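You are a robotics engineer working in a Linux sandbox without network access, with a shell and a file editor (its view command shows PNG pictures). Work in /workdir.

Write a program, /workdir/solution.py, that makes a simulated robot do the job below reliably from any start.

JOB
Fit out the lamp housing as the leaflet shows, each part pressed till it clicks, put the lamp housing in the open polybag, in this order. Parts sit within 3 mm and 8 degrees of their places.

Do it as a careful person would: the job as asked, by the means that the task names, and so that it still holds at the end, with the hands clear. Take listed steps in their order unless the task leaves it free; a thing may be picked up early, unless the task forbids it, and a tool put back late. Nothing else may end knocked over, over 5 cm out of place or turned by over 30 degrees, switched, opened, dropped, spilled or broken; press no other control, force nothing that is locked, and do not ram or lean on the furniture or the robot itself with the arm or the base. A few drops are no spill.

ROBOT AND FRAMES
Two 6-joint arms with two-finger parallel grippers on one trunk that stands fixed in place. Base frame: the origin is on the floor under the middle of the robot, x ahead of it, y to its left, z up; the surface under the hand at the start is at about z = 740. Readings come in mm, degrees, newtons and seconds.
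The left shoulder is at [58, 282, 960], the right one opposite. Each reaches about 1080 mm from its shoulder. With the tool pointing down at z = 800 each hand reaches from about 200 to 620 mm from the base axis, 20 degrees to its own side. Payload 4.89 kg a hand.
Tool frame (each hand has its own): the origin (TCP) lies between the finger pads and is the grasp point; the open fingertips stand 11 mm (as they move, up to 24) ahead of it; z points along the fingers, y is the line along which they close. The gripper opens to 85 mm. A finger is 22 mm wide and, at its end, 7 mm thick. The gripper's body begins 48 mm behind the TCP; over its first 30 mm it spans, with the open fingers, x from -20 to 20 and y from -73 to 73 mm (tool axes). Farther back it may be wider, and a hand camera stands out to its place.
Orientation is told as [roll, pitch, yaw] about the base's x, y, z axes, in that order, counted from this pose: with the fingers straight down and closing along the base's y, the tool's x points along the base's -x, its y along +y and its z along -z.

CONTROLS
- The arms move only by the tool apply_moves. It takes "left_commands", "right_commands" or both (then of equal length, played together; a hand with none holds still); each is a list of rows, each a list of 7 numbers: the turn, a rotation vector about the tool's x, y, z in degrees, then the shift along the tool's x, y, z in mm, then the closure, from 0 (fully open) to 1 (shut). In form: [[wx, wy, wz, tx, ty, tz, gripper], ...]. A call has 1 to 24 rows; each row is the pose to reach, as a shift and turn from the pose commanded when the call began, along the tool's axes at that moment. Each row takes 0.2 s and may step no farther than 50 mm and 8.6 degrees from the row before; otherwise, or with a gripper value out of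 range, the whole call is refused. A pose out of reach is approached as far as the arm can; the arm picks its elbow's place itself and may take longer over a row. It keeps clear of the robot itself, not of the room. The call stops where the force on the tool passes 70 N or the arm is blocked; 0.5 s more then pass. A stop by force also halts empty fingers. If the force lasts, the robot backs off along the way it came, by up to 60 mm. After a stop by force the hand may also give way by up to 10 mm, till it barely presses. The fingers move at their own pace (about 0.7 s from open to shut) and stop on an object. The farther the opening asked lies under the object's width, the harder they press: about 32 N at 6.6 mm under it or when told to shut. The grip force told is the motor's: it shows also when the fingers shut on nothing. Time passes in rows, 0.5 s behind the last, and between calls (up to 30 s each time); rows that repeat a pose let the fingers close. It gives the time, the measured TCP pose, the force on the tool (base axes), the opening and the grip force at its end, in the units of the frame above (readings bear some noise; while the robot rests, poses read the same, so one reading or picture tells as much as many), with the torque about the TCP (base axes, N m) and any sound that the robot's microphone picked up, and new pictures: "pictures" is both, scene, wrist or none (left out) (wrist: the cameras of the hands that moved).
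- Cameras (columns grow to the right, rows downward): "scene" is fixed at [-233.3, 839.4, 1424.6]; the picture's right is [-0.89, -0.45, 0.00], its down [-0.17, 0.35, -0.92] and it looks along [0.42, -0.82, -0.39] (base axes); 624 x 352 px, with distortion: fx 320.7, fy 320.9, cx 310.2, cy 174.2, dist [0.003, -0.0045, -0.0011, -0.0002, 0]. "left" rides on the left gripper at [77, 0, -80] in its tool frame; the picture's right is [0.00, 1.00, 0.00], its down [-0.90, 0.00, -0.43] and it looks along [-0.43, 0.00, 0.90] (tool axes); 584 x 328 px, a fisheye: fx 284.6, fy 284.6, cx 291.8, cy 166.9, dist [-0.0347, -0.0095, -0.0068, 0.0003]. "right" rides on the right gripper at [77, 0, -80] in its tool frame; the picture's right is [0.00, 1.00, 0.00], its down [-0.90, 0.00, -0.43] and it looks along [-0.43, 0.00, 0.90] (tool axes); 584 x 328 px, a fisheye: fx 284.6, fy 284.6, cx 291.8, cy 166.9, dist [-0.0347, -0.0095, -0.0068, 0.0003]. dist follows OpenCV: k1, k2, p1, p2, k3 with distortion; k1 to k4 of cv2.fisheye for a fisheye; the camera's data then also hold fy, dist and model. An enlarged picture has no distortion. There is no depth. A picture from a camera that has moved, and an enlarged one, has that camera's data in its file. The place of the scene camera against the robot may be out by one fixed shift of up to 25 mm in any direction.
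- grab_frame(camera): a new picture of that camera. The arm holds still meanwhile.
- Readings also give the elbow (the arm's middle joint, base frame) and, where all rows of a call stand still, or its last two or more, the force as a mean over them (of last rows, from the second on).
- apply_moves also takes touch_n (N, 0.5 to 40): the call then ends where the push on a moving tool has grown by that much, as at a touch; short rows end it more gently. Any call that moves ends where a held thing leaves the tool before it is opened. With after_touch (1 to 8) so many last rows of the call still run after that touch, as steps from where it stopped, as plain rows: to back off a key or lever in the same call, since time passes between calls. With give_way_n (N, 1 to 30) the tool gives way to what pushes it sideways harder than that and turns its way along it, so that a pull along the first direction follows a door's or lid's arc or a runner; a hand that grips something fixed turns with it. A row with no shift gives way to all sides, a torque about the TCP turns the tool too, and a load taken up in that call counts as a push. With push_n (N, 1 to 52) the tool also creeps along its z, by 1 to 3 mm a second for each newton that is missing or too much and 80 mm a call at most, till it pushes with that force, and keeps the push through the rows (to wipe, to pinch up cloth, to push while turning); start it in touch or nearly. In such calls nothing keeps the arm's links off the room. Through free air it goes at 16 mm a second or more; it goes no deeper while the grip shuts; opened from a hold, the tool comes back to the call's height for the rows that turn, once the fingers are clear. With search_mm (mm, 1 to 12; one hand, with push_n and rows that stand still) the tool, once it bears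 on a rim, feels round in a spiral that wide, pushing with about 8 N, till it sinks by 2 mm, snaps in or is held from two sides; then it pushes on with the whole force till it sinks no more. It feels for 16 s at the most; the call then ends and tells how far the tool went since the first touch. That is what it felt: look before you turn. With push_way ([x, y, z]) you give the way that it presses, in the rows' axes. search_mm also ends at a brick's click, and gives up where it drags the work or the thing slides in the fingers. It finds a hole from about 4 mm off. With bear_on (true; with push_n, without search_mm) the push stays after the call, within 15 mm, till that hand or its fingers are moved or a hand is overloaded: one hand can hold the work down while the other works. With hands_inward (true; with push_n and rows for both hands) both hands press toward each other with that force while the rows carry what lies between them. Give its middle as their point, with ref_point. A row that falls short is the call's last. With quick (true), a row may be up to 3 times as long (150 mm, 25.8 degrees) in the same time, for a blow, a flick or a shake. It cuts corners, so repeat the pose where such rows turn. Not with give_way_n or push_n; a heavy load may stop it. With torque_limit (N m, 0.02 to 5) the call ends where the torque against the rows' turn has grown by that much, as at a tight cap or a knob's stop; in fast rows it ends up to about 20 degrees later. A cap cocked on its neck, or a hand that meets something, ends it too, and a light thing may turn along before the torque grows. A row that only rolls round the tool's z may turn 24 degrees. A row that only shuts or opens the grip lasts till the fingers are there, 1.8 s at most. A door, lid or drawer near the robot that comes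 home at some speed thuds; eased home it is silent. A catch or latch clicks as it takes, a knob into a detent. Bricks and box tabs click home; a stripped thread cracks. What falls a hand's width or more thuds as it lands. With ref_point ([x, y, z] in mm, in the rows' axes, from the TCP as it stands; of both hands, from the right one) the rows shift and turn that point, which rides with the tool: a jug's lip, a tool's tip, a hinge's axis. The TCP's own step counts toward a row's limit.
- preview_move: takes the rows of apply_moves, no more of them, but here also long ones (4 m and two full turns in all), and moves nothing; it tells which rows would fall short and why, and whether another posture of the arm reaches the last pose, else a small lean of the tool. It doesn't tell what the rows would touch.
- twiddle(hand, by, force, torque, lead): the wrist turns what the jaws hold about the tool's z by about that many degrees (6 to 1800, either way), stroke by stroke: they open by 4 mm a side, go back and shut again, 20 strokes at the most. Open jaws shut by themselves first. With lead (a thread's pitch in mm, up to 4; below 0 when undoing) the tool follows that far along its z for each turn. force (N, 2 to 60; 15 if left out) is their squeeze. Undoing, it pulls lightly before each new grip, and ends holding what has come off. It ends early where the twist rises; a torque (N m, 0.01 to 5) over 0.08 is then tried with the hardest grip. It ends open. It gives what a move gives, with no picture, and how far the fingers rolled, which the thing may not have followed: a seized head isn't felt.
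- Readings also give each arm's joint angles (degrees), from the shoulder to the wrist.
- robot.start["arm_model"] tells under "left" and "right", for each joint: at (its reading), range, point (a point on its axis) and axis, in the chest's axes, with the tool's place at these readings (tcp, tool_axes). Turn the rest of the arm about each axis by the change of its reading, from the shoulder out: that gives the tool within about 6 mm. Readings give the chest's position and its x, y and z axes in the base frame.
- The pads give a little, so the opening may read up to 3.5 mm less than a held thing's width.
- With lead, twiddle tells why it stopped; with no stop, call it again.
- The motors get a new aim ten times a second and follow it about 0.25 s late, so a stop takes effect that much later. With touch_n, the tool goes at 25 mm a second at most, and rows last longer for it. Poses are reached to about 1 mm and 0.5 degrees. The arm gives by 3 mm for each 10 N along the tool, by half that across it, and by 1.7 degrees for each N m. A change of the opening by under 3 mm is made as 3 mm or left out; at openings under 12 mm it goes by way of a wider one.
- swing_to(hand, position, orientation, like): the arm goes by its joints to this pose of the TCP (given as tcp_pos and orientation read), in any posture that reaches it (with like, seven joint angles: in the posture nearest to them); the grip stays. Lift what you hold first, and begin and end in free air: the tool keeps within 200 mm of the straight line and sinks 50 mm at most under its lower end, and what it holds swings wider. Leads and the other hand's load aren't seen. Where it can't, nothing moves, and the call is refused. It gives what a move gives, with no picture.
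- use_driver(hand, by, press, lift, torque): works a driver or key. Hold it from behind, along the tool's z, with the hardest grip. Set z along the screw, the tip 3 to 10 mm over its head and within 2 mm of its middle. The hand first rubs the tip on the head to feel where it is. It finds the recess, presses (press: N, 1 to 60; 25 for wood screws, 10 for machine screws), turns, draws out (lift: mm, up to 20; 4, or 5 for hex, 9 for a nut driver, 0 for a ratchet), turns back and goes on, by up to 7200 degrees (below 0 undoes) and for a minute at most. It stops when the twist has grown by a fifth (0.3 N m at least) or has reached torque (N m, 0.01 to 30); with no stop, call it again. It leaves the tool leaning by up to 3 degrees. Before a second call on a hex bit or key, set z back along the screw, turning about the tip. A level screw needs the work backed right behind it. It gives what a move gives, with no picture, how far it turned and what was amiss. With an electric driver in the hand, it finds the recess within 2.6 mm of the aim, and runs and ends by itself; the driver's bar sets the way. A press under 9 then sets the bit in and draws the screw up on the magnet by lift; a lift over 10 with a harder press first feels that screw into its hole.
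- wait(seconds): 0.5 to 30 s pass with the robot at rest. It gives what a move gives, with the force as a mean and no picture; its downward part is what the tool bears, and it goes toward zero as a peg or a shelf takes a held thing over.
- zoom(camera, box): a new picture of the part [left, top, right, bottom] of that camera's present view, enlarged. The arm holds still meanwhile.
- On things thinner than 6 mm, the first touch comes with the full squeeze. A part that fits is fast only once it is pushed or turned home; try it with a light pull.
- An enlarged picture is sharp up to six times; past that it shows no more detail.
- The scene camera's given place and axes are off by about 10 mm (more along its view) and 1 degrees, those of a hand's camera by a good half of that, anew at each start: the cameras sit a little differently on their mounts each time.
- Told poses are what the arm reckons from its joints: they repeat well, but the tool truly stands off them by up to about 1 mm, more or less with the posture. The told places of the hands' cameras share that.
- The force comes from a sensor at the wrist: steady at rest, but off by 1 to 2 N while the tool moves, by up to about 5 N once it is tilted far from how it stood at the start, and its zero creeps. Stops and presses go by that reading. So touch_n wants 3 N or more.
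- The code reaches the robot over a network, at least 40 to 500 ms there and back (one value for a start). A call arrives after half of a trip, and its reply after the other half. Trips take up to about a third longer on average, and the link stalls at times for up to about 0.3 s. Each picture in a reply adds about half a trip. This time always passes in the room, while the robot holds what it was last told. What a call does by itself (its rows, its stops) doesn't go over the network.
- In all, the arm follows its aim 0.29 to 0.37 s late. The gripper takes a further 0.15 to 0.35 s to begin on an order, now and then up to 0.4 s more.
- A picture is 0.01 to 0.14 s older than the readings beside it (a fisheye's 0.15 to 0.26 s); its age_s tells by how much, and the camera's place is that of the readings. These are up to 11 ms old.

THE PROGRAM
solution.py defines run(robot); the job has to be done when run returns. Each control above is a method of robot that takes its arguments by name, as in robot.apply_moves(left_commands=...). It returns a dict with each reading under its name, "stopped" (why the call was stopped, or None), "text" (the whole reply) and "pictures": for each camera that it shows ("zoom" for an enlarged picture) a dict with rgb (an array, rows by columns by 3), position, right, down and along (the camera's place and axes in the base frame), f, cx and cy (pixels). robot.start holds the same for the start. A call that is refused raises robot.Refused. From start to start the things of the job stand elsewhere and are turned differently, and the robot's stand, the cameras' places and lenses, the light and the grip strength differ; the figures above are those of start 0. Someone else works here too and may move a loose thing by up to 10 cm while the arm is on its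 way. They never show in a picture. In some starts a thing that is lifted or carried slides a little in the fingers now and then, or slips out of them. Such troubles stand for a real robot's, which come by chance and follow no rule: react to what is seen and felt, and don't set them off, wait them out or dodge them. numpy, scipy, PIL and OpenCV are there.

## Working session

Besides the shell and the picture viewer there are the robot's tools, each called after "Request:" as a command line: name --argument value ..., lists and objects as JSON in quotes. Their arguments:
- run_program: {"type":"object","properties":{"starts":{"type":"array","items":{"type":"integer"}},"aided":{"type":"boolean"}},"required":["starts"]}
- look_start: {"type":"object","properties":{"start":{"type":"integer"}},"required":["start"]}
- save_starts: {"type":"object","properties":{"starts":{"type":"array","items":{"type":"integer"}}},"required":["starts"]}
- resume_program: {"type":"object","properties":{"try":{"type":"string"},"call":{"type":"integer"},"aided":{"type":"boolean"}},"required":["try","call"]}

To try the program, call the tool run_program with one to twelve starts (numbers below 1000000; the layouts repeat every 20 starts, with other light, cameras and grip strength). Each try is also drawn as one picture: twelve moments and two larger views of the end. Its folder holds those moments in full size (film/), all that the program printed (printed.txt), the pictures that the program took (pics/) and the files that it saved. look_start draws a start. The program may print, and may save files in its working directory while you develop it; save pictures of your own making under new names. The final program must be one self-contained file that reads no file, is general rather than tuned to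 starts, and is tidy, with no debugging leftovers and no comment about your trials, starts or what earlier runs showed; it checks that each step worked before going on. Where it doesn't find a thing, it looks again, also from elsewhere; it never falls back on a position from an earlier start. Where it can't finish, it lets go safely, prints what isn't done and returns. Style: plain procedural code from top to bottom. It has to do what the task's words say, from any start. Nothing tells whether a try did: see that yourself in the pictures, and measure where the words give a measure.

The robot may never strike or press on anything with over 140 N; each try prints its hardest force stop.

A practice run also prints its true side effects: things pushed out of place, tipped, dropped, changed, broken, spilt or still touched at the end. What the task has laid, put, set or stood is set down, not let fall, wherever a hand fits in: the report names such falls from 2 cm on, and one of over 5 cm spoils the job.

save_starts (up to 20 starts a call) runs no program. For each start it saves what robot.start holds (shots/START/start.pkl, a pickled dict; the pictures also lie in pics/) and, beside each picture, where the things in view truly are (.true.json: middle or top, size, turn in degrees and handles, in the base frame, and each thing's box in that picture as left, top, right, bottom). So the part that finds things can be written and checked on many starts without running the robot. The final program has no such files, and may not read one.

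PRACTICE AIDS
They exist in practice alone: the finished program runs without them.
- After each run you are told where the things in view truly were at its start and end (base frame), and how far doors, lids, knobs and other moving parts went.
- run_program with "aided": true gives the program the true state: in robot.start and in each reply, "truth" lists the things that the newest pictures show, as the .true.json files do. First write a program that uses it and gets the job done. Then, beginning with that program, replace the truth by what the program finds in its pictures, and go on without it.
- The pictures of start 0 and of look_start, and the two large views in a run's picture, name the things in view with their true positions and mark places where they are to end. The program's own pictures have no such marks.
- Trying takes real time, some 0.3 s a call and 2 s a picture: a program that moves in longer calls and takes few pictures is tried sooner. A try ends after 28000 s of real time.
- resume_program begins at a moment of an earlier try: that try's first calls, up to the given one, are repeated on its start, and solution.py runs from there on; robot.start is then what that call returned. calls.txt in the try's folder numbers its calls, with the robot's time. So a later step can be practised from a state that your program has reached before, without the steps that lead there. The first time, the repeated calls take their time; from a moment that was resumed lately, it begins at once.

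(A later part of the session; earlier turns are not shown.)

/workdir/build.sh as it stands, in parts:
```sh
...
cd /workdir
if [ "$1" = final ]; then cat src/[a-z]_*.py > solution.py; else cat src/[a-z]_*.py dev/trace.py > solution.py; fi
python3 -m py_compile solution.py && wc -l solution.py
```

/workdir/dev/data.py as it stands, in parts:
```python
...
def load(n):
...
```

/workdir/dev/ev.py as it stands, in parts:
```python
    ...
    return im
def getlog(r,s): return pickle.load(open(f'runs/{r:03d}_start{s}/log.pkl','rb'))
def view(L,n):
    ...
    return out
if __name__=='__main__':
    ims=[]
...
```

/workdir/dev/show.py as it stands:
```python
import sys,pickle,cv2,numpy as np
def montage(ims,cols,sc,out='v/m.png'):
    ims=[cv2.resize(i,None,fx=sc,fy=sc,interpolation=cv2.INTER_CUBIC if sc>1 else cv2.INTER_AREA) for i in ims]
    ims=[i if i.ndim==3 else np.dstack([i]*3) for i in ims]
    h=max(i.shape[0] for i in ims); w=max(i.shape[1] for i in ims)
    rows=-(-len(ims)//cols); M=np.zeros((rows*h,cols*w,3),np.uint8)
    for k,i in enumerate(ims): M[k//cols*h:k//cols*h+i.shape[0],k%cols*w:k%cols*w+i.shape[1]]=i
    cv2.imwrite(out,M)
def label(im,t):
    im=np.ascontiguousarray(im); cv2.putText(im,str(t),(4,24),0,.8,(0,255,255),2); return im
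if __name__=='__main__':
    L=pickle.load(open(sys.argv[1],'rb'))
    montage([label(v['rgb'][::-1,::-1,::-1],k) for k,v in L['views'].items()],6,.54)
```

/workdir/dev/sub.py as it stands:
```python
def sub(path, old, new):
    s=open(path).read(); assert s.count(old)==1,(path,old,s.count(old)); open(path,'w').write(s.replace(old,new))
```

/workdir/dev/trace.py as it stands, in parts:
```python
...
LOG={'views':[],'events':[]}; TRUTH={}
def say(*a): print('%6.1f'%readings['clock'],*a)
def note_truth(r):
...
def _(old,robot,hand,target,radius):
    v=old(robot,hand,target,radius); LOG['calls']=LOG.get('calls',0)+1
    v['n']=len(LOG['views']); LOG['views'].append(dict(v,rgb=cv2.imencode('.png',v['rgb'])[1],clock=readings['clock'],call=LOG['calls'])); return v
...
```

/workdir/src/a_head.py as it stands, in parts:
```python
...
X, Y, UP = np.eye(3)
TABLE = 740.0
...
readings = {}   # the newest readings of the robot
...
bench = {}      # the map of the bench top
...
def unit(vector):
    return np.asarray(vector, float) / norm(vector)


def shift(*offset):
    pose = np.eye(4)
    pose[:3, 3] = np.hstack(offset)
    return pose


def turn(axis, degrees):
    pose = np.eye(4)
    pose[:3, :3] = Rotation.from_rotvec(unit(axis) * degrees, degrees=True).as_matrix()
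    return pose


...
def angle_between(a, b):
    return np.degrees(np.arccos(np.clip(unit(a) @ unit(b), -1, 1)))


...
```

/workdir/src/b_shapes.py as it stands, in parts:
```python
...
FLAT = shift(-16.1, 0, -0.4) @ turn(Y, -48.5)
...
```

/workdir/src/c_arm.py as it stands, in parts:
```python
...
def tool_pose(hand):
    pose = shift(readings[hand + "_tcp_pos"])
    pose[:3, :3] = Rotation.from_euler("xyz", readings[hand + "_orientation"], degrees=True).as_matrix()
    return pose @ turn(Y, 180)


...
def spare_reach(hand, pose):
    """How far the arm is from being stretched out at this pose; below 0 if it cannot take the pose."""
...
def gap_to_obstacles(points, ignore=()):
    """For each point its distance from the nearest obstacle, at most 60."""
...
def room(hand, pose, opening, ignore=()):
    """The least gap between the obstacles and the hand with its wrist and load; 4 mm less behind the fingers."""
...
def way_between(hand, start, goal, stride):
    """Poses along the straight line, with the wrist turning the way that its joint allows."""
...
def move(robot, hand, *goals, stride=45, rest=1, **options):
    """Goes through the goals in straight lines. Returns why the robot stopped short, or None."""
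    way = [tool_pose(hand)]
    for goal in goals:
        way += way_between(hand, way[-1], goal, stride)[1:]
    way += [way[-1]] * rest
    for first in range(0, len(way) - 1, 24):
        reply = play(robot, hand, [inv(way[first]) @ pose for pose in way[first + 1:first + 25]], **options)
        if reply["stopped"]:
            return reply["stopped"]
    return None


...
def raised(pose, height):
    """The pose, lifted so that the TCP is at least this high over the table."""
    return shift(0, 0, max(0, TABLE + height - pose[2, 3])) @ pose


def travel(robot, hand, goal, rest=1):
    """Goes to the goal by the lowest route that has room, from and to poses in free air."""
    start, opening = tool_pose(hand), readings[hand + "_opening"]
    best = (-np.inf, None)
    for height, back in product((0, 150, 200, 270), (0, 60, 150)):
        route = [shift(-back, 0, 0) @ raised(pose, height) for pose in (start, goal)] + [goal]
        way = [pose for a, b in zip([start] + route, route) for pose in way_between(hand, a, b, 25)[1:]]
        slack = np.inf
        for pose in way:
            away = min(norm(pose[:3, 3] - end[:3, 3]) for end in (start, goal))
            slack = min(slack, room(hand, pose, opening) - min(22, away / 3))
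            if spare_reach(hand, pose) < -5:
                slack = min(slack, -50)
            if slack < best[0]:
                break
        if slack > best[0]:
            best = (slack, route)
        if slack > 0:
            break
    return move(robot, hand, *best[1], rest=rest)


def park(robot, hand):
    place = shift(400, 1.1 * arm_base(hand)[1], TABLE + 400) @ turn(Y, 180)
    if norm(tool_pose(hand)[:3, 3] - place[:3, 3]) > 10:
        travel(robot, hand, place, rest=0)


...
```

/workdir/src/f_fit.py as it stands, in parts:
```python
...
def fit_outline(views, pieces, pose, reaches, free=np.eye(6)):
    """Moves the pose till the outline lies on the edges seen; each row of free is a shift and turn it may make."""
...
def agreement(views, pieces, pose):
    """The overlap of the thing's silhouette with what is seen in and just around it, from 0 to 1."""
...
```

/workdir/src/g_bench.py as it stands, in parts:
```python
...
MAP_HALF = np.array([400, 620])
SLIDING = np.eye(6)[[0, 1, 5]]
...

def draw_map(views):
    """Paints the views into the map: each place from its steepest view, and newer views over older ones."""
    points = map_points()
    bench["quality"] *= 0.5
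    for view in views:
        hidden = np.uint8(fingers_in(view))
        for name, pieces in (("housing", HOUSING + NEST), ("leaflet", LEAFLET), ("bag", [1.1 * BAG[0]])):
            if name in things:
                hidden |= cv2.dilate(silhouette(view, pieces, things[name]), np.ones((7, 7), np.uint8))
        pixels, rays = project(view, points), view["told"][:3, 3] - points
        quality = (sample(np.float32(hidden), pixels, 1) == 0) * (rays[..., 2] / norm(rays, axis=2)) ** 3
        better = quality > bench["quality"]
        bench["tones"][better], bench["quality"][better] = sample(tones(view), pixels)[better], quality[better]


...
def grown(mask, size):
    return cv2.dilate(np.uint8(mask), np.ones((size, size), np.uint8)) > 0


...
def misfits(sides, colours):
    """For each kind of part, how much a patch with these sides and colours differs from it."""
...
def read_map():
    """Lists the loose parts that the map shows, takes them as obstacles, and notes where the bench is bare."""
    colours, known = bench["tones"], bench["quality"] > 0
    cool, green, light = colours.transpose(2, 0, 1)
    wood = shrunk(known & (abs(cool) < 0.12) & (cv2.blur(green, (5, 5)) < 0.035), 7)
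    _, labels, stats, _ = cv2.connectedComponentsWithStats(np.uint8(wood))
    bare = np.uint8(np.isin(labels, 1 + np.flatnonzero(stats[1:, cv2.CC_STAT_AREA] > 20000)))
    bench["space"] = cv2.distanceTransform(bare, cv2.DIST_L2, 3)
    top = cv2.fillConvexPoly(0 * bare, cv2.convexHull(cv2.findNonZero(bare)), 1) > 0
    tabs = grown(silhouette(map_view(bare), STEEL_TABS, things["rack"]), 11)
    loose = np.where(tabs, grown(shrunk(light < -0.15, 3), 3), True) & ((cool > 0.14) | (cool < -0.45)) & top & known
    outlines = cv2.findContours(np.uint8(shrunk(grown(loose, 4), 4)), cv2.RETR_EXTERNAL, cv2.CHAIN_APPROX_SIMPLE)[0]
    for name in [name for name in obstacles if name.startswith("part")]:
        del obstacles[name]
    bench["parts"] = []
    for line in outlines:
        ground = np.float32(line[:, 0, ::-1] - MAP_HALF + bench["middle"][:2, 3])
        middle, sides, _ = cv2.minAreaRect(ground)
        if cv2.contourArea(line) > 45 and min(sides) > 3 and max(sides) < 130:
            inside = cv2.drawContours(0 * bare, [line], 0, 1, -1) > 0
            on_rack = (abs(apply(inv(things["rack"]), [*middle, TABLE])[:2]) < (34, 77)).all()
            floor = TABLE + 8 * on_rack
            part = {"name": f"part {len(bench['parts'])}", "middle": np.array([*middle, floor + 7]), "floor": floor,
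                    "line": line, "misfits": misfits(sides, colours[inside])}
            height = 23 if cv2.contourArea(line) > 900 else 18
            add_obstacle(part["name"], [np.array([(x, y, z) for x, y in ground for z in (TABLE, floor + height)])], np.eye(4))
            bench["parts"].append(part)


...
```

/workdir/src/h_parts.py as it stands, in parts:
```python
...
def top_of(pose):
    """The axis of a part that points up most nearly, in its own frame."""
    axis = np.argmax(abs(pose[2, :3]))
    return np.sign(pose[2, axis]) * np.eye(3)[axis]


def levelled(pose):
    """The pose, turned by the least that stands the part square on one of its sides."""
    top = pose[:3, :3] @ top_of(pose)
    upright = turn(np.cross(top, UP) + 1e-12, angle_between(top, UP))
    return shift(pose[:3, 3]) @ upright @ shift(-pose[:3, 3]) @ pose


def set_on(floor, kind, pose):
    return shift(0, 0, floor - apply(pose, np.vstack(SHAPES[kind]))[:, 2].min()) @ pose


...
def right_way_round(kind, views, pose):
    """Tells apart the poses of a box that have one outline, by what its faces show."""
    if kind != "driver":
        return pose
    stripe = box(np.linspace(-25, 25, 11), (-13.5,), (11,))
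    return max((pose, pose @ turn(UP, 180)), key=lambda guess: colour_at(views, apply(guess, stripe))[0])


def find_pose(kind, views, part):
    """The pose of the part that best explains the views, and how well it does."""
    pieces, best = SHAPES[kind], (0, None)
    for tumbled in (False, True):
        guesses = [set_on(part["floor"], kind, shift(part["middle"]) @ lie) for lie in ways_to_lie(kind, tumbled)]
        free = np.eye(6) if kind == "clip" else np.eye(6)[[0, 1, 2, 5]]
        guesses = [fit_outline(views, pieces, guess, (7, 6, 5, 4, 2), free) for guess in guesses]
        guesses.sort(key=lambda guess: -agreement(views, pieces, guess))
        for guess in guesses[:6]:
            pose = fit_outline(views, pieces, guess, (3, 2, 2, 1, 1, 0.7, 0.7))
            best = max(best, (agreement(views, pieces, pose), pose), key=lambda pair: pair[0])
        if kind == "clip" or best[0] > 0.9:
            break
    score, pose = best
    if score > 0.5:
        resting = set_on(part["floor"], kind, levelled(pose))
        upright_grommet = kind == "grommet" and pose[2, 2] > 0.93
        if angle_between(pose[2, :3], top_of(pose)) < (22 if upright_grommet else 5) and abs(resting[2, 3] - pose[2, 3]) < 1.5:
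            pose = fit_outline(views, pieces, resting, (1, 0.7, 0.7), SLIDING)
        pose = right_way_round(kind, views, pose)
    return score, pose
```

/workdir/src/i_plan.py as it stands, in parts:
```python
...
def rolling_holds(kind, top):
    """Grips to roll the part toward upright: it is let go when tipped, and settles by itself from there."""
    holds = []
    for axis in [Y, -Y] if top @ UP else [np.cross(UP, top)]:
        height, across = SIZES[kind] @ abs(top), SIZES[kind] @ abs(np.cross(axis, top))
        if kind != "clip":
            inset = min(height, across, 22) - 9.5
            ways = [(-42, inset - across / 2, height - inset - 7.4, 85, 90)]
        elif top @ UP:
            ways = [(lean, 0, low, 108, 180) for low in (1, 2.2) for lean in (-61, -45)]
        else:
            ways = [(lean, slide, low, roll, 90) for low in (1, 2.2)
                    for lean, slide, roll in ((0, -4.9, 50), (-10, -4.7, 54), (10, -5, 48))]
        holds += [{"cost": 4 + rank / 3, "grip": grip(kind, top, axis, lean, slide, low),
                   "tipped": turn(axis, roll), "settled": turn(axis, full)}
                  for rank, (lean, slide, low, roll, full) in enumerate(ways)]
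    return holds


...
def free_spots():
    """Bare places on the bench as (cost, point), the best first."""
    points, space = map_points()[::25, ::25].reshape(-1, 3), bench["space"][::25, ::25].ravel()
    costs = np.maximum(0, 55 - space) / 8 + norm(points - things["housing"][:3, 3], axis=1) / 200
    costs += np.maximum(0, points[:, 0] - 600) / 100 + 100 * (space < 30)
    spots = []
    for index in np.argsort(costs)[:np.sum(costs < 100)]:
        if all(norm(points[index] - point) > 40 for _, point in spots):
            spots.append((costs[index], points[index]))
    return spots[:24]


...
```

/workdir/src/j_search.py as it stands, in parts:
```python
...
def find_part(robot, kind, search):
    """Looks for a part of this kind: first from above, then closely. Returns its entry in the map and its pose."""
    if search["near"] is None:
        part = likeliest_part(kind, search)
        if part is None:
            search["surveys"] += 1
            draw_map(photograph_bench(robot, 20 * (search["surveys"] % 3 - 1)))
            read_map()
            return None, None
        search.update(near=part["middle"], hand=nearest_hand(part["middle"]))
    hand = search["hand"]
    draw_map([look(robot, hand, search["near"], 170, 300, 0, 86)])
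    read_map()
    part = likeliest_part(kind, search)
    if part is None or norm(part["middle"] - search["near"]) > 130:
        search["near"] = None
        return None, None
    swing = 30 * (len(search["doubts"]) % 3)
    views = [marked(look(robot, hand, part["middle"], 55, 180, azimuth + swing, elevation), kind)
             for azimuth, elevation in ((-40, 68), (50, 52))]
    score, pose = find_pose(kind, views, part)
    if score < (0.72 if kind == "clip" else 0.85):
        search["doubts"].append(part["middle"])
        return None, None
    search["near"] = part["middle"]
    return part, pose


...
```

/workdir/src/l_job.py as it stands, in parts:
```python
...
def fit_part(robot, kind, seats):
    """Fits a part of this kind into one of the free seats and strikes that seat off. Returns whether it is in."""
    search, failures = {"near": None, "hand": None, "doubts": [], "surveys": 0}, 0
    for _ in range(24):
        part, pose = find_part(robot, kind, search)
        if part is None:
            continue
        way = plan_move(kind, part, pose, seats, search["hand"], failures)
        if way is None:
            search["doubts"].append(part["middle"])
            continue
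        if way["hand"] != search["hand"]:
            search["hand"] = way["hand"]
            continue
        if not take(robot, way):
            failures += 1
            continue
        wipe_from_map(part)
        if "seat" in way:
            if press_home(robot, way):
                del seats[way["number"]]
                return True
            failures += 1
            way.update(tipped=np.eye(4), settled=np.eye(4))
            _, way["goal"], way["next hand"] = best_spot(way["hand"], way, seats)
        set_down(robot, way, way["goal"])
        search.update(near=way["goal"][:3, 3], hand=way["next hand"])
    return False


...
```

View /workdir/v/m.png

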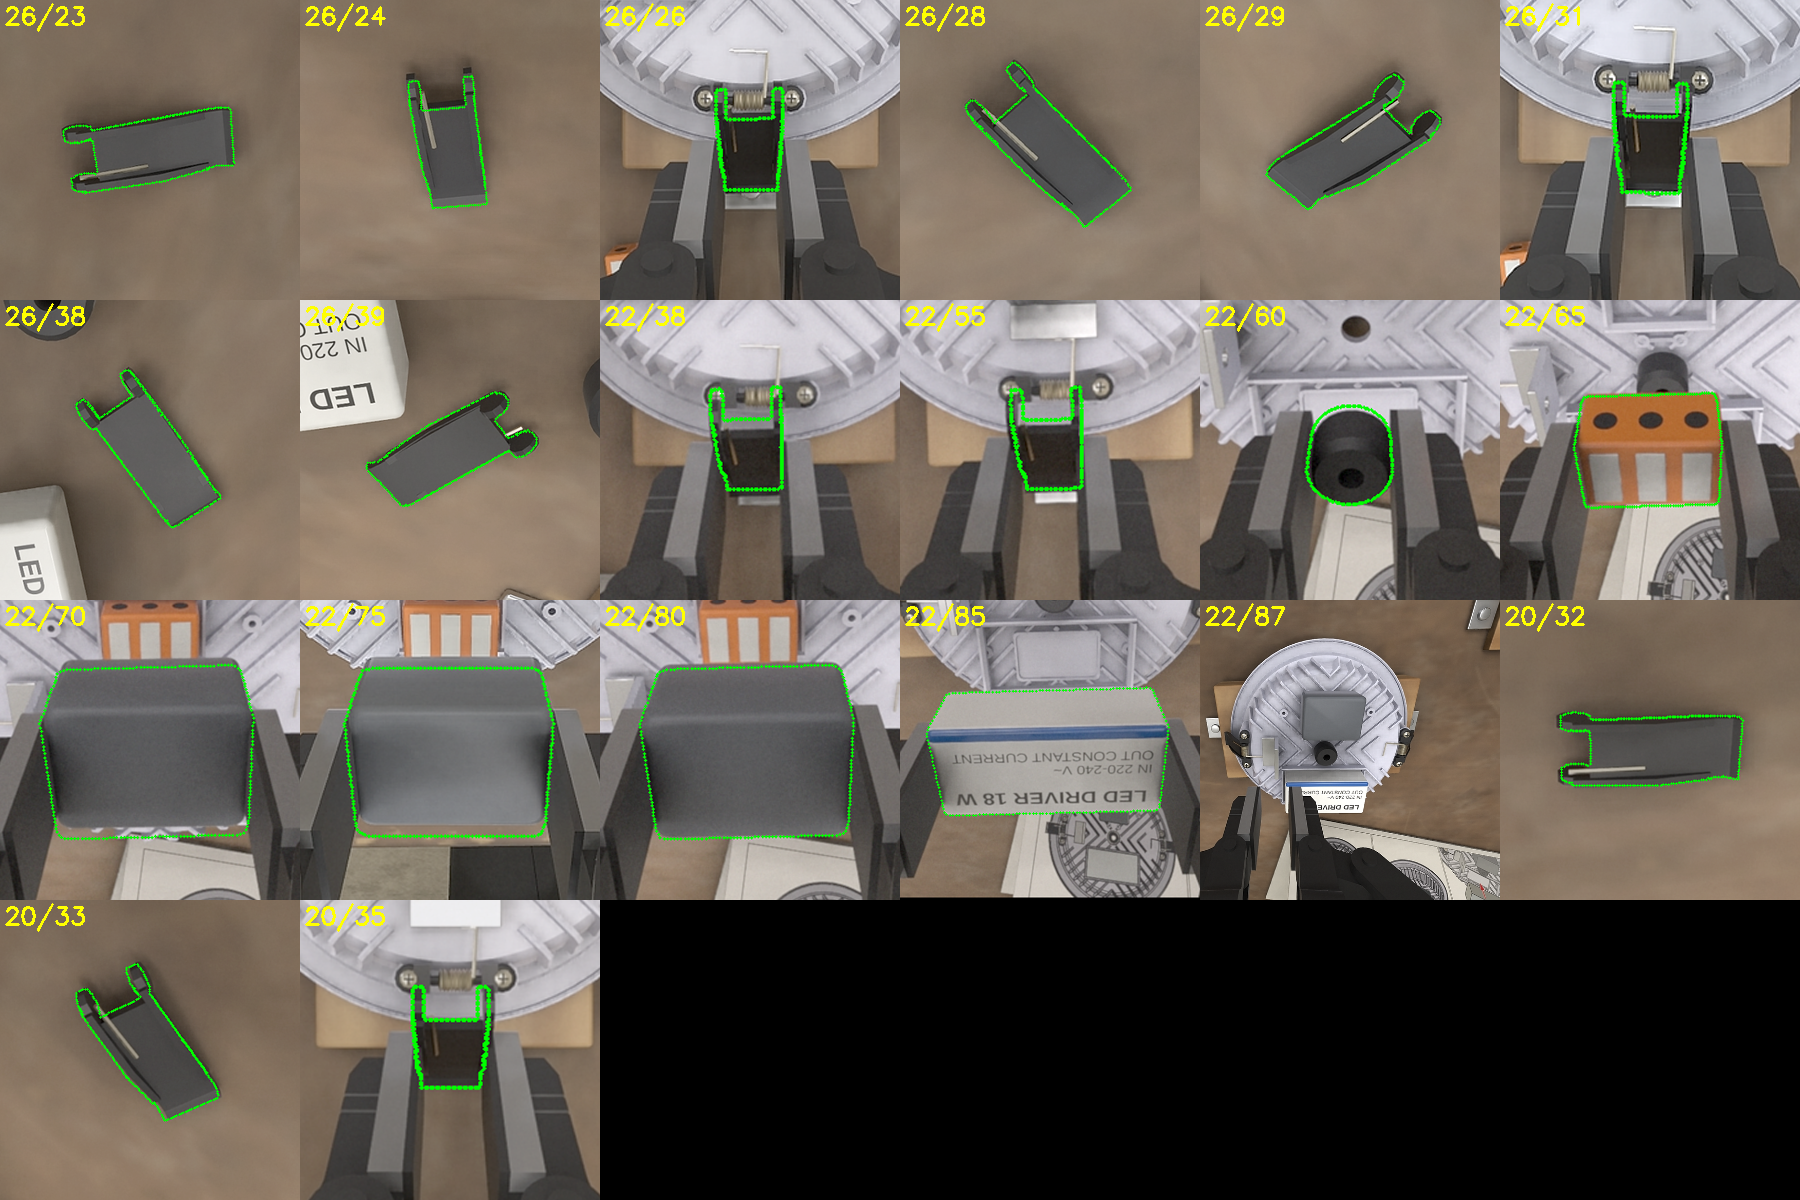

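```bash
cd /workdir && python3 - <<'E'
exec(open('dev/sub.py').read())
s=open('src/h_parts.py').read()
a=s.index('def levelled(');b=s.index('def set_on(')
s=s[:a]+'''def levelled(pose, top=None):
    """The pose, turned by the least that points this axis of the part up; by default the one most nearly up."""
    top = pose[:3, :3] @ (top_of(pose) if top is None else top)
    upright = turn(np.cross(top, UP) + 1e-12, angle_between(top, UP))
    return shift(pose[:3, 3]) @ upright @ shift(-pose[:3, 3]) @ pose


def resting(kind, pose):
    """The nearest pose in which the part can rest on level ground."""
    top, up = top_of(pose), pose[2, :3]
    if kind == "clip" and top @ UP == -1:
        top = max(unit((0.05, 0, -1)), unit((-0.19, 0, -1)), key=lambda facet: facet @ up)
    if kind == "grommet" and top @ UP == 0:
        top = up
    return levelled(pose, top)


'''+s[b:]
a=s.index('    score, pose = best')
s=s[:a]+'''    score, pose = best
    if score > 0.5:
        rest = fit_outline(views, pieces, set_on(part["floor"], kind, resting(kind, pose)), (2, 1, 0.7, 0.7), SLIDING)
        if agreement(views, pieces, rest) > score - (0.03 if part["crowded"] else 0.1):
            pose = rest
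        pose = right_way_round(kind, views, pose)
    return score, pose


'''
open('src/h_parts.py','w').write(s)
sub('src/g_bench.py','''                    "line": line, "misfits": misfits(sides, colours[inside])}''','''                    "line": line, "misfits": misfits(sides, colours[inside]),
                    "crowded": max(sides) > 75 or gap_to_obstacles(np.c_[ground, np.full(len(ground), TABLE + 4)], ["table"]).min() < 6}''')
sub('src/g_bench.py','''    tabs = grown(''','''    bench["inland"] = cv2.distanceTransform(np.uint8(top), cv2.DIST_L2, 3)
    tabs = grown(''')
sub('src/g_bench.py','''def draw_map(''','''def inland(point):
    """How far a point lies inside the edges of the bench."""
    row, column = np.clip(np.int32(point[:2] - bench["middle"][:2, 3] + MAP_HALF), 0, 2 * MAP_HALF)
    return bench["inland"][row, column]


def draw_map(''')
s=open('src/c_arm.py').read()
a=s.index('def travel(');b=s.index('def park(')
s=s[:a]+'''def travel(robot, hand, goal, rest=1):
    """Goes to the goal by the lowest route that has room; with a load, slowly and only over the bench."""
    start, opening = tool_pose(hand), readings[hand + "_opening"]
    best = (-np.inf, None)
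    for height, back in product((0, 80, 115, 150, 200, 270), (0, 60, 150)):
        route = [shift(-back, 0, 0) @ raised(pose, height) for pose in (start, goal)] + [goal]
        way = [pose for a, b in zip([start] + route, route) for pose in way_between(hand, a, b, 25)[1:]]
        slack = np.inf
        for pose in way:
            away = min(norm(pose[:3, 3] - end[:3, 3]) for end in (start, goal))
            slack = min(slack, room(hand, pose, opening) - min(20, away / 3))
            if spare_reach(hand, pose) < -5:
                slack = min(slack, -50)
            if hand in loads and inland(pose[:3, 3]) < min(100, away):
                slack = min(slack, -5)
            if slack <= best[0]:
                break
        if slack > best[0]:
            best = (slack, route)
        if slack > 0:
            break
    return move(robot, hand, *best[1], stride=25 if hand in loads else 45, rest=rest)


'''+s[b:]
s=s.replace('''    for goal in goals:
        way += way_between(hand, way[-1], goal, stride)[1:]
''','''    for goal in goals:
        if len(way) == 1 or not np.allclose(goal, way[-1]):
            way += way_between(hand, way[-1], goal, stride)[1:]
''')
open('src/c_arm.py','w').write(s)
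sub('src/i_plan.py','''    costs += np.maximum(0, points[:, 0] - 600) / 100 + 100 * (space < 30)''','''    costs += np.maximum(0, 160 - bench["inland"][::25, ::25].ravel()) / 40 + np.maximum(0, points[:, 0] - 700) / 100
    costs += 100 * (space < 30)''')
sub('src/i_plan.py','for low in (1, 2.2) for lean in (-61, -45)]','for low in (1, 2.2) for lean in (-61, -45, -53)]')
sub('src/j_search.py','((-40, 68), (50, 52))','((0, 86), (-55, 56), (55, 56))')
sub('src/l_job.py','''        search.update(near=way["goal"][:3, 3], hand=way["next hand"])''','''        search.update(near=np.array([*tool_pose(way["hand"])[:2, 3], TABLE]), hand=way["next hand"])''')
sub('dev/trace.py',"def say(*a): print('%6.1f'%readings['clock'],*a)","""OUT=open('trace.txt','w')
def say(*a): print('%6.1f'%readings['clock'],*a,file=OUT,flush=True)""")
sub('dev/trace.py',"""    v=old(robot,hand,target,radius); LOG""","""    got={}
    class Spy:
        def zoom(self,**k): got.update(robot.zoom(**k)); return got
    v=old(Spy(),hand,target,radius); v['truth']=got.get('truth'); LOG""")
E
sh build.sh; python3 dev/t12.py 20 29 31 34 37 38 2>&1 | cut -c1-150
```

```text
1356 solution.py
20 [711.  -0.]
    clip 0 [ 0.07 -0.03 -1.  ] left cost 4.3 close y tilt 41 open +10 roll 108 to [-15. 405.] next left 0.3s
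    clip 1 [-0.  0.  1.] left cost 0.0 close y tilt 23 open +10 SEAT 0 0.1s
    clip 0 [0. 1. 0.] left cost 4.0 close x tilt 0 open +10 roll 50 to [-15. 255.] next right 0.3s
    clip 1 [ 0. -0.  1.] right cost 0.5 close y tilt 24 open +10 SEAT 1 0.1s
29 [712.  50.]
    clip 0 [-0.  1.  0.] left cost 4.0 close x tilt 0 open +10 roll 50 to [ 10. 205.] next left 0.2s
    clip 1 [-0. -0.  1.] left cost 0.0 close y tilt 23 open +10 SEAT 0 0.1s
    clip 0 [-0.  0. -1.] left cost 4.0 close y tilt 61 open +10 roll 108 to [ 10. 205.] next left 0.2s
    clip 1 [0. 0. 1.] left cost 0.0 close y tilt 24 open +10 SEAT 1 0.1s
31 [712. 101.]
    clip 0 [0. 1. 0.] left cost 4.0 close x tilt 0 open +10 roll 50 to [-40. 380.] next left 0.2s
    clip 1 [ 0. -0.  1.] left cost 0.0 close y tilt 24 open +10 SEAT 0 0.1s
    clip NO PLAN [-0.16 -0.   -0.99] [-149.58  288.4   -67.79]
34 [ 662. -101.]
    clip 0 [-0.  1.  0.] left cost 4.0 close x tilt 0 open +10 roll 50 to [ 10. 280.] next left 0.2s
    clip 1 [-0. -0.  1.] left cost 0.0 close y tilt 23 open +10 SEAT 0 0.1s
    clip 0 [-0.24  0.07 -0.97] left cost 15.3 close y tilt 12 open +10 roll 0 to [ 10. 280.] next right 0.7s
    clip 1 [ 0.  0. -1.] right cost 4.0 close y tilt 61 open +10 roll 108 to [ 10. 280.] next right 0.2s
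    clip 2 [-0.  0.  1.] right cost 0.0 close y tilt 23 open +10 SEAT 1 0.1s
37 [ 612. -100.]
    clip 0 [ 0.  1. -0.] left cost 4.0 close x tilt 0 open +10 roll 50 to [135.  80.] next left 0.3s
    clip 1 [0. 0. 1.] left cost 0.0 close y tilt 24 open +10 SEAT 0 0.1s
    clip 0 [-0.17 -0.07 -0.98] left cost 14.8 close y tilt 16 open +10 roll 0 to [135. -70.] next left 0.7s
    clip 1 [ 0. -0. -1.] left cost 4.0 close y tilt 61 open +10 roll 108 to [135. -70.] next right 0.2s
    clip 2 [-0. -0.  1.] right cost 0.0 close y tilt 23 open +10 SEAT 1 0.1s
38 [663. -50.]
    clip 0 [-0.  1. -0.] left cost 4.0 close x tilt 0 open +10 roll 50 to [ 35. 280.] next left 0.2s
    clip 1 [-0.  0.  1.] left cost 0.0 close y tilt 23 open +10 SEAT 0 0.1s
    clip 0 [-0.1  -0.14 -0.98] left cost 15.3 close y tilt 10 open +10 roll 0 to [ 35. 280.] next left 0.6s
    clip 1 [-0.  0. -1.] left cost 4.3 close y tilt 45 open +10 roll 108 to [ 35. 280.] next right 0.2s
    clip 2 [0. 0. 1.] right cost 0.0 close y tilt 24 open +10 SEAT 1 0.1s
```

Request:
run_program --starts '[40,41,42,43,44,45,46,47,48,49,50,51]' --aided true

```text
start 40: the program ran to its end; ended at 664 s after 317 calls; force stops 0; side effects: none; picture: runs/021_start40/film.png
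truly, at the start (base frame, mm): spring clip middle [637.0, 334.0, 747.0], turned -128.0 degrees; spring clip middle [560.0, 12.0, 747.0], turned -160.0 degrees; cable grommet middle [842.0, 173.0, 749.0], turned -3.0 degrees; terminal block middle [537.0, 101.0, 748.0], turned 16.0 degrees; terminal cover middle [748.0, 328.0, 751.0], turned 179.0 degrees; lamp driver middle [784.0, 206.0, 751.0], turned -82.0 degrees; lamp housing middle [712.0, 0.0, 802.0], turned -90.0 degrees; open polybag middle [712.0, -290.0, 779.0]
truly, at the end (base frame, mm): spring clip middle [710.0, -365.0, 765.0], turned -90.0 degrees; spring clip middle [711.0, -211.0, 765.0], turned 89.0 degrees; cable grommet middle [710.0, -288.0, 783.0], turned 83.0 degrees; terminal block middle [676.0, -288.0, 789.0], turned 90.0 degrees; terminal cover middle [676.0, -288.0, 792.0], turned 90.0 degrees; lamp driver middle [743.0, -289.0, 792.0], turned -90.0 degrees; lamp housing middle [710.0, -288.0, 772.0], turned -90.0 degrees; open polybag middle [712.0, -290.0, 778.0]

start 41: the program ran to its end; ended at 804 s after 439 calls; force stops 0; side effects: none; picture: runs/021_start41/film.png
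truly, at the start (base frame, mm): spring clip middle [902.0, 322.0, 747.0], turned 16.0 degrees; spring clip middle [632.0, 4.0, 747.0], turned -157.0 degrees; cable grommet middle [867.0, -59.0, 749.0], turned 52.0 degrees; terminal block middle [833.0, 240.0, 748.0], turned 48.0 degrees; terminal cover middle [871.0, 53.0, 751.0], turned -121.0 degrees; lamp driver middle [939.0, 137.0, 751.0], turned 124.0 degrees; lamp housing middle [762.0, -100.0, 802.0], turned -90.0 degrees; open polybag middle [762.0, -390.0, 779.0]
truly, at the end (base frame, mm): spring clip middle [759.0, -464.0, 765.0], turned -90.0 degrees; spring clip middle [759.0, -310.0, 765.0], turned 90.0 degrees; cable grommet middle [759.0, -387.0, 783.0], turned 41.0 degrees; terminal block middle [725.0, -387.0, 789.0], turned 90.0 degrees; terminal cover middle [725.0, -387.0, 792.0], turned -90.0 degrees; lamp driver middle [792.0, -387.0, 792.0], turned -90.0 degrees; lamp housing middle [759.0, -387.0, 772.0], turned -90.0 degrees; open polybag middle [762.0, -390.0, 778.0]

start 42: the program ran to its end; ended at 575 s after 308 calls; force stops 0; side effects: none; picture: runs/021_start42/film.png
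truly, at the start (base frame, mm): spring clip middle [614.0, 205.0, 747.0], turned -99.0 degrees; spring clip middle [461.0, 227.0, 747.0], turned -113.0 degrees; cable grommet middle [682.0, 386.0, 749.0], turned 147.0 degrees; terminal block middle [479.0, 98.0, 748.0], turned 4.0 degrees; terminal cover middle [573.0, 473.0, 751.0], turned 172.0 degrees; lamp driver middle [689.0, 229.0, 751.0], turned -91.0 degrees; lamp housing middle [612.0, 50.0, 802.0], turned -90.0 degrees; open polybag middle [612.0, -240.0, 779.0]; leaflet middle [886.0, 209.0, 873.0], turned -105.0 degrees
truly, at the end (base frame, mm): spring clip middle [610.0, -314.0, 765.0], turned -90.0 degrees; spring clip middle [610.0, -159.0, 765.0], turned 89.0 degrees; cable grommet middle [610.0, -237.0, 783.0], turned -120.0 degrees; terminal block middle [576.0, -236.0, 789.0], turned 90.0 degrees; terminal cover middle [576.0, -236.0, 792.0], turned 90.0 degrees; lamp driver middle [643.0, -237.0, 792.0], turned -90.0 degrees; lamp housing middle [610.0, -237.0, 772.0], turned -90.0 degrees; open polybag middle [612.0, -240.0, 778.0]

start 43: the program ran to its end; ended at 481 s after 248 calls; force stops 0; side effects: none; picture: runs/021_start43/film.png
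truly, at the start (base frame, mm): spring clip middle [596.0, 356.0, 755.0], turned -171.0 degrees; spring clip middle [746.0, 267.0, 747.0], turned 132.0 degrees; cable grommet middle [574.0, 410.0, 749.0], turned -34.0 degrees; terminal block middle [545.0, 188.0, 748.0], turned 9.0 degrees; terminal cover middle [750.0, 200.0, 751.0], turned 38.0 degrees; lamp driver middle [681.0, 441.0, 751.0], turned 153.0 degrees; lamp housing middle [712.0, 50.0, 802.0], turned -90.0 degrees; open polybag middle [712.0, -240.0, 779.0]
truly, at the end (base frame, mm): spring clip middle [596.0, 356.0, 755.0], turned -171.0 degrees; spring clip middle [711.0, 126.0, 794.0], turned 90.0 degrees; cable grommet middle [533.0, 321.0, 749.0], turned -25.0 degrees; terminal block middle [545.0, 188.0, 748.0], turned 9.0 degrees; terminal cover middle [750.0, 200.0, 751.0], turned 38.0 degrees; lamp driver middle [681.0, 441.0, 751.0], turned 153.0 degrees; lamp housing middle [712.0, 49.0, 802.0], turned -90.0 degrees; open polybag middle [712.0, -240.0, 779.0]
Not done: fitting the clip, grommet, block, cover, driver, and bagging the housing.

start 44: the program ran to its end; ended at 515 s after 258 calls; force stops 0; side effects: none; picture: runs/021_start44/film.png
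truly, at the start (base frame, mm): spring clip middle [619.0, 307.0, 755.0], turned 153.0 degrees; spring clip middle [699.0, 328.0, 747.0], turned 15.0 degrees; cable grommet middle [893.0, 392.0, 749.0], turned -12.0 degrees; terminal block middle [590.0, 125.0, 748.0], turned -136.0 degrees; terminal cover middle [725.0, 411.0, 751.0], turned -28.0 degrees; lamp driver middle [714.0, 225.0, 751.0], turned 151.0 degrees; lamp housing middle [712.0, 50.0, 802.0], turned -90.0 degrees; open polybag middle [712.0, -240.0, 779.0]
truly, at the end (base frame, mm): spring clip middle [619.0, 307.0, 755.0], turned 153.0 degrees; spring clip middle [712.0, 129.0, 794.0], turned 90.0 degrees; cable grommet middle [893.0, 392.0, 749.0], turned -12.0 degrees; terminal block middle [590.0, 125.0, 748.0], turned -136.0 degrees; terminal cover middle [725.0, 411.0, 751.0], turned -28.0 degrees; lamp driver middle [714.0, 225.0, 751.0], turned 151.0 degrees; lamp housing middle [712.0, 52.0, 802.0], turned -90.0 degrees; open polybag middle [712.0, -240.0, 779.0]
Not done: fitting the clip, grommet, block, cover, driver, and bagging the housing.

start 45: the program ran to its end; ended at 606 s after 323 calls; force stops 0; side effects: none; picture: runs/021_start45/film.png
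truly, at the start (base frame, mm): spring clip middle [387.0, 367.0, 747.0], turned 2.0 degrees; spring clip middle [793.0, 390.0, 747.0], turned 36.0 degrees; cable grommet middle [658.0, 229.0, 749.0], turned 75.0 degrees; terminal block middle [659.0, 425.0, 748.0], turned 8.0 degrees; terminal cover middle [601.0, 290.0, 751.0], turned -168.0 degrees; lamp driver middle [408.0, 113.0, 751.0], turned -30.0 degrees; lamp housing middle [562.0, 100.0, 802.0], turned -90.0 degrees; open polybag middle [562.0, -190.0, 779.0]
truly, at the end (base frame, mm): spring clip middle [560.0, -115.0, 765.0], turned 91.0 degrees; spring clip middle [560.0, -269.0, 765.0], turned -91.0 degrees; cable grommet middle [560.0, -192.0, 783.0], turned 168.0 degrees; terminal block middle [526.0, -192.0, 789.0], turned -90.0 degrees; terminal cover middle [526.0, -192.0, 792.0], turned -90.0 degrees; lamp driver middle [593.0, -192.0, 792.0], turned -90.0 degrees; lamp housing middle [560.0, -192.0, 772.0], turned -90.0 degrees; open polybag middle [562.0, -190.0, 778.0]

start 46: the program ran to its end; ended at 2840 s after 1463 calls; force stops 0; side effects: none; picture: runs/021_start46/film.png
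truly, at the start (base frame, mm): spring clip middle [876.0, 76.0, 747.0], turned -75.0 degrees; spring clip middle [766.0, 134.0, 747.0], turned -88.0 degrees; cable grommet middle [531.0, 83.0, 749.0], turned -95.0 degrees; terminal block middle [757.0, 91.0, 748.0], turned 8.0 degrees; terminal cover middle [707.0, 327.0, 751.0], turned 157.0 degrees; lamp driver middle [557.0, 6.0, 751.0], turned -55.0 degrees; lamp housing middle [712.0, -50.0, 802.0], turned -90.0 degrees; open polybag middle [712.0, -340.0, 779.0]
truly, at the end (base frame, mm): spring clip middle [712.0, -127.0, 794.0], turned -90.0 degrees; spring clip middle [713.0, 27.0, 794.0], turned 90.0 degrees; cable grommet middle [712.0, -50.0, 813.0], turned -11.0 degrees; terminal block middle [678.0, -50.0, 818.0], turned 90.0 degrees; terminal cover middle [722.0, 129.0, 751.0], turned -49.0 degrees; lamp driver middle [557.0, 6.0, 751.0], turned -55.0 degrees; lamp housing middle [712.0, -50.0, 802.0], turned -91.0 degrees; open polybag middle [712.0, -340.0, 779.0]
Not done: fitting the cover, driver, and bagging the housing.

start 47: the program ran to its end; ended at 1058 s after 582 calls; force stops 0; side effects: none; picture: runs/021_start47/film.png
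truly, at the start (base frame, mm): spring clip middle [677.0, 436.0, 747.0], turned -104.0 degrees; spring clip middle [781.0, 193.0, 747.0], turned 69.0 degrees; cable grommet middle [769.0, 236.0, 749.0], turned 3.0 degrees; terminal block middle [584.0, 34.0, 748.0], turned -179.0 degrees; terminal cover middle [747.0, 372.0, 751.0], turned 93.0 degrees; lamp driver middle [837.0, 92.0, 751.0], turned 91.0 degrees; lamp housing middle [712.0, 50.0, 802.0], turned -90.0 degrees; open polybag middle [712.0, -240.0, 779.0]
truly, at the end (base frame, mm): spring clip middle [710.0, -313.0, 765.0], turned -90.0 degrees; spring clip middle [710.0, -159.0, 765.0], turned 89.0 degrees; cable grommet middle [710.0, -236.0, 783.0], turned 104.0 degrees; terminal block middle [676.0, -236.0, 789.0], turned -90.0 degrees; terminal cover middle [676.0, -236.0, 792.0], turned 90.0 degrees; lamp driver middle [743.0, -236.0, 792.0], turned -90.0 degrees; lamp housing middle [710.0, -236.0, 772.0], turned -90.0 degrees; open polybag middle [712.0, -240.0, 778.0]

start 48: the program ran to its end; ended at 848 s after 448 calls; force stops 0; side effects: none; picture: runs/021_start48/film.png
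truly, at the start (base frame, mm): spring clip middle [498.0, 319.0, 747.0], turned 147.0 degrees; spring clip middle [669.0, 187.0, 747.0], turned 70.0 degrees; cable grommet middle [582.0, 258.0, 749.0], turned 36.0 degrees; terminal block middle [713.0, 238.0, 748.0], turned -12.0 degrees; terminal cover middle [831.0, 290.0, 751.0], turned 52.0 degrees; lamp driver middle [487.0, 36.0, 751.0], turned 77.0 degrees; lamp housing middle [612.0, -50.0, 802.0], turned -90.0 degrees; open polybag middle [612.0, -340.0, 779.0]
truly, at the end (base frame, mm): spring clip middle [610.0, -413.0, 765.0], turned -91.0 degrees; spring clip middle [611.0, -259.0, 765.0], turned 90.0 degrees; cable grommet middle [611.0, -336.0, 783.0], turned 124.0 degrees; terminal block middle [577.0, -335.0, 789.0], turned 90.0 degrees; terminal cover middle [577.0, -335.0, 792.0], turned 90.0 degrees; lamp driver middle [644.0, -336.0, 792.0], turned -90.0 degrees; lamp housing middle [611.0, -336.0, 772.0], turned -90.0 degrees; open polybag middle [612.0, -340.0, 778.0]

start 49: the program ran to its end; ended at 590 s after 317 calls; force stops 0; side effects: none; picture: runs/021_start49/film.png
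truly, at the start (base frame, mm): spring clip middle [719.0, 360.0, 747.0], turned -45.0 degrees; spring clip middle [613.0, 388.0, 747.0], turned -87.0 degrees; cable grommet middle [842.0, 224.0, 749.0], turned -176.0 degrees; terminal block middle [803.0, 171.0, 748.0], turned -21.0 degrees; terminal cover middle [536.0, 271.0, 751.0], turned -57.0 degrees; lamp driver middle [651.0, 186.0, 751.0], turned 39.0 degrees; lamp housing middle [712.0, 50.0, 802.0], turned -90.0 degrees; open polybag middle [712.0, -240.0, 779.0]
truly, at the end (base frame, mm): spring clip middle [711.0, -159.0, 765.0], turned 89.0 degrees; spring clip middle [711.0, -313.0, 765.0], turned -90.0 degrees; cable grommet middle [711.0, -236.0, 783.0], turned -82.0 degrees; terminal block middle [677.0, -236.0, 789.0], turned 90.0 degrees; terminal cover middle [677.0, -236.0, 792.0], turned -90.0 degrees; lamp driver middle [744.0, -236.0, 792.0], turned -90.0 degrees; lamp housing middle [711.0, -236.0, 772.0], turned -90.0 degrees; open polybag middle [712.0, -240.0, 778.0]

start 50: the program ran to its end; ended at 2475 s after 1200 calls; force stops 0; side effects: none; picture: runs/021_start50/film.png
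truly, at the start (base frame, mm): spring clip middle [857.0, 65.0, 747.0], turned -165.0 degrees; spring clip middle [572.0, 307.0, 748.0], turned 36.0 degrees; cable grommet middle [773.0, 322.0, 749.0], turned 28.0 degrees; terminal block middle [656.0, 363.0, 748.0], turned -87.0 degrees; terminal cover middle [766.0, 184.0, 751.0], turned -106.0 degrees; lamp driver middle [557.0, 103.0, 751.0], turned 78.0 degrees; lamp housing middle [712.0, 0.0, 802.0], turned -90.0 degrees; open polybag middle [712.0, -290.0, 779.0]
truly, at the end (base frame, mm): spring clip middle [716.0, -76.0, 794.0], turned -91.0 degrees; spring clip middle [717.0, 79.0, 794.0], turned 89.0 degrees; cable grommet middle [717.0, 2.0, 813.0], turned -70.0 degrees; terminal block middle [598.0, -94.0, 748.0], turned -33.0 degrees; terminal cover middle [766.0, 184.0, 751.0], turned -106.0 degrees; lamp driver middle [557.0, 103.0, 751.0], turned 78.0 degrees; lamp housing middle [717.0, 2.0, 802.0], turned -91.0 degrees; open polybag middle [712.0, -290.0, 779.0]
Not done: fitting the block, cover, driver, and bagging the housing.

start 51: the program ran to its end; ended at 2507 s after 1272 calls; force stops 0; side effects: none; picture: runs/021_start51/film.png
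truly, at the start (base frame, mm): spring clip middle [711.0, 401.0, 747.0], turned 14.0 degrees; spring clip middle [563.0, 389.0, 743.0], turned -83.0 degrees; cable grommet middle [747.0, 320.0, 749.0], turned 126.0 degrees; terminal block middle [544.0, 448.0, 748.0], turned 152.0 degrees; terminal cover middle [724.0, 258.0, 751.0], turned -166.0 degrees; lamp driver middle [763.0, 523.0, 751.0], turned -27.0 degrees; lamp housing middle [712.0, 100.0, 802.0], turned -90.0 degrees; open polybag middle [712.0, -190.0, 779.0]
truly, at the end (base frame, mm): spring clip middle [717.0, 177.0, 794.0], turned 90.0 degrees; spring clip middle [717.0, 23.0, 794.0], turned -90.0 degrees; cable grommet middle [717.0, 100.0, 813.0], turned -146.0 degrees; terminal block middle [597.0, 30.0, 748.0], turned -94.0 degrees; terminal cover middle [724.0, 258.0, 751.0], turned -166.0 degrees; lamp driver middle [763.0, 523.0, 751.0], turned -27.0 degrees; lamp housing middle [717.0, 100.0, 802.0], turned -90.0 degrees; open polybag middle [712.0, -190.0, 779.0]
Not done: fitting the block, cover, driver, and bagging the housing.
```

```bash
cd /workdir && cat > dev/slides.py <<'E'
exec(open('dev/ev.py').read().split("if __name__")[0])
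for d in sorted(glob.glob(f'runs/{int(sys.argv[1]):03d}_*')):
    L=pickle.load(open(d+'/log.pkl','rb')); out=[]
    for what,kind,ns,part,s,P,snap in L['events']:
        if what=='housing' and kind:
            v=L['views'][ns[0]]; Q=v['tool']@inv(P)
            if kind=='clip': Q=Q@FLAT@shift(10,0,-12.5)
            T=[t for t in v['truth'] or [] if t['name'].endswith(kind)]
            if not T: continue
            t=min(T,key=lambda t:norm(t['centre']-Q[:3,3])); e=v['tool'][:3,:3].T@(t['centre']-Q[:3,3])
            out.append('%s%s t%.0f'%(kind[:2],np.round(e,1),t.get('tilt',0)-angle_between(Q[:3,2],UP)))
    print(d[-2:],' '.join(out[:14]).replace('  ',' ').replace('[ ','['))
E
python3 dev/slides.py 21; grep -c "left the tool" runs/021*/trace.txt | tr '\n' ' '; grep "left the tool" -B1 runs/021*/trace.txt | cut -c10-130
```

```text
40 cl[1.3 -0.3 -1.7] t1 cl[0.5 0.2 -1.6] t1 gr[0.3 -0.1 0.1] t-0 bl[0.9 -0.3 0.3] t-0 co[-0.2 -0.  0.2] t-0 dr[-0.9 0.4 0.1] t1
41 cl[0.1 -0.7 -1.6] t1 cl[1.1 -0.1 -1.3] t1 gr[0.3 0.2 0.3] t-0 bl[-0.9 0.3 -0.1] t1 co[0.1 0.4 0. ] t1 dr[-0.3 0.1 0.4] t1 dr[-0.5 0.2 0.2] t1
42 cl[0.5 -0.3 -2.4] t1 cl[0.9 0.9 -1.8] t1 gr[0.3 -0.2 -0.3] t-0 bl[0.2 0.2 -0.4] t-0 co[-0.8 -0.4 0.4] t-0 dr[-1.  0.4 0.2] t-0
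43 cl[-0.8 0.5 0.2] t1
44 cl[0.3 0.1 -1.1] t1
45 cl[0.2 -0.5 -1.4] t2 cl[0.2 -0. -1.5] t2 gr[-0.6 -0.2 0.3] t2 bl[0.9 0.4 -0.4] t1 co[-0.7 0.3 -0. ] t-0 dr[-0.9 0.1 -0. ] t-0
46 cl[-0.2 -0.4 -1.1] t1 cl[1.2 0.4 -1.1] t1 gr[-0.3 0.3 0.3] t1 bl[-0.8 0.6 1.5] t-0 co[-0.  0.2 -0.3] t180 co[0.3 0.7 0.1] t179 co[-0.7 -0. -0.1] t179 co[0.6 1.2 0.4] t180 co[-0.7 -0.1 -0. ] t180 co[0.5 0.3 1.8] t180 co[0.4 -0.3 0.2] t180 co[0.7 1. 3.1] t180 co[0.3 0.6 0.1] t180 co[-0.6 -0.3 -0.3] t180
47 cl[-0.8 -0.4 0.9] t-0 cl[0.  0.1 -1.3] t1 cl[1.  0.8 -1.5] t-0 gr[-0.1 0.1 -0.6] t1 bl[-0.5 0.8 -0.5] t-0 co[-0.2 0.6 0.2] t-0 co[-0. -0.3 -0.6] t1 dr[0.3 -0.3 1.9] t-0 dr[-0.3 0.2 0.4] t-0
48 cl[0.7 0.3 -0.9] t1 cl[0.5 -0.4 -1.4] t1 gr[1.2 -0.1 -0.4] t-0 bl[-0.4 0.2 -0. ] t-0 co[0.8 0.3 -0.2] t1 dr[0.5 0.2 -0.3] t-0 dr[0.1 -0.1 -0.1] t0 dr[0.9 -0.2 0. ] t-0
49 cl[0.2 0.5 -1.3] t1 cl[-0.3 0.3 -1.6] t1 gr[0.6 -0.3 0.4] t1 bl[0.5 0.1 0.1] t-0 co[0.7 -0.3 -0.2] t1 dr[-0.1 1. -0.2] t-0
50 cl[0.5 0.1 -1.7] t1 cl[1.1 -0.2 -1.8] t2 cl[0.7 -0.1 -0.7] t1 gr[0.2 -0.4 -0.5] t1 bl[0.7 0.1 -0.2] t-0 bl[-0.5 -0.8 0.3] t-0 bl[0.4 -0.8 0.4] t1 bl[-0.9 0.7 0.3] t-0 bl[-0.4 0.  0.6] t1 bl[1. -0.5 0.4] t-0 bl[0.4 0.8 0.1] t-0 bl[-0.3 0.4 0.4] t1 bl[-0.8 -0.5 -0.8] t-0 bl[-0.3 0.3 -0.3] t1
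51 cl[0.9 0.3 -1.5] t1 cl[1.3 -0.4 -1.8] t1 gr[-0.9 0.1 -0.2] t1 bl[0.4 0.5 -0.3] t-0 bl[-0.5 0.3 -0.5] t-0 bl[0.1 -0.2 -0.5] t-0 bl[-1.3 0.6 -0. ] t-0 bl[0.1 0.3 0.4] t-0 bl[-0.6 0.6 -0.7] t-1 bl[-0.5 0.3 -0.6] t-0 bl[0.7 -0.3 -0.1] t-0 bl[0. 0.6 0.2] t-0 bl[-0.9 0.1 0. ] t-0 bl[0.2 0.3 0.1] t1
runs/021_start40/trace.txt:0 runs/021_start41/trace.txt:0 runs/021_start42/trace.txt:0 runs/021_start43/trace.txt:0 runs/021_start44/trace.txt:0 runs/021_start45/trace.txt:0 runs/021_start46/trace.txt:2 runs/021_start47/trace.txt:0 runs/021_start48/trace.txt:0 runs/021_start49/trace.txt:0 runs/021_start50/trace.txt:0 runs/021_start51/trace.txt:0 start46/trace.txt- 555.0 take o 41.6 grip N 33.1 missed [ 0.3  0.  -0.3] call 258
start46/trace.txt: 558.8    ! left [629.   96.4 864.3] F [0.5, -0.4, -0.4] o 0.0 ['stopped in row 13 (left hand): the hel

start46/trace.txt- 632.7 take o 41.6 grip N 33.4 missed [-0.2 -0.  -0.8] call 289
start46/trace.txt: 634.7    ! left [687.3 201.3 861.2] F [0.6, -0.2, -0.6] o 0.0 ['stopped in row 4 (left hand): the held
```

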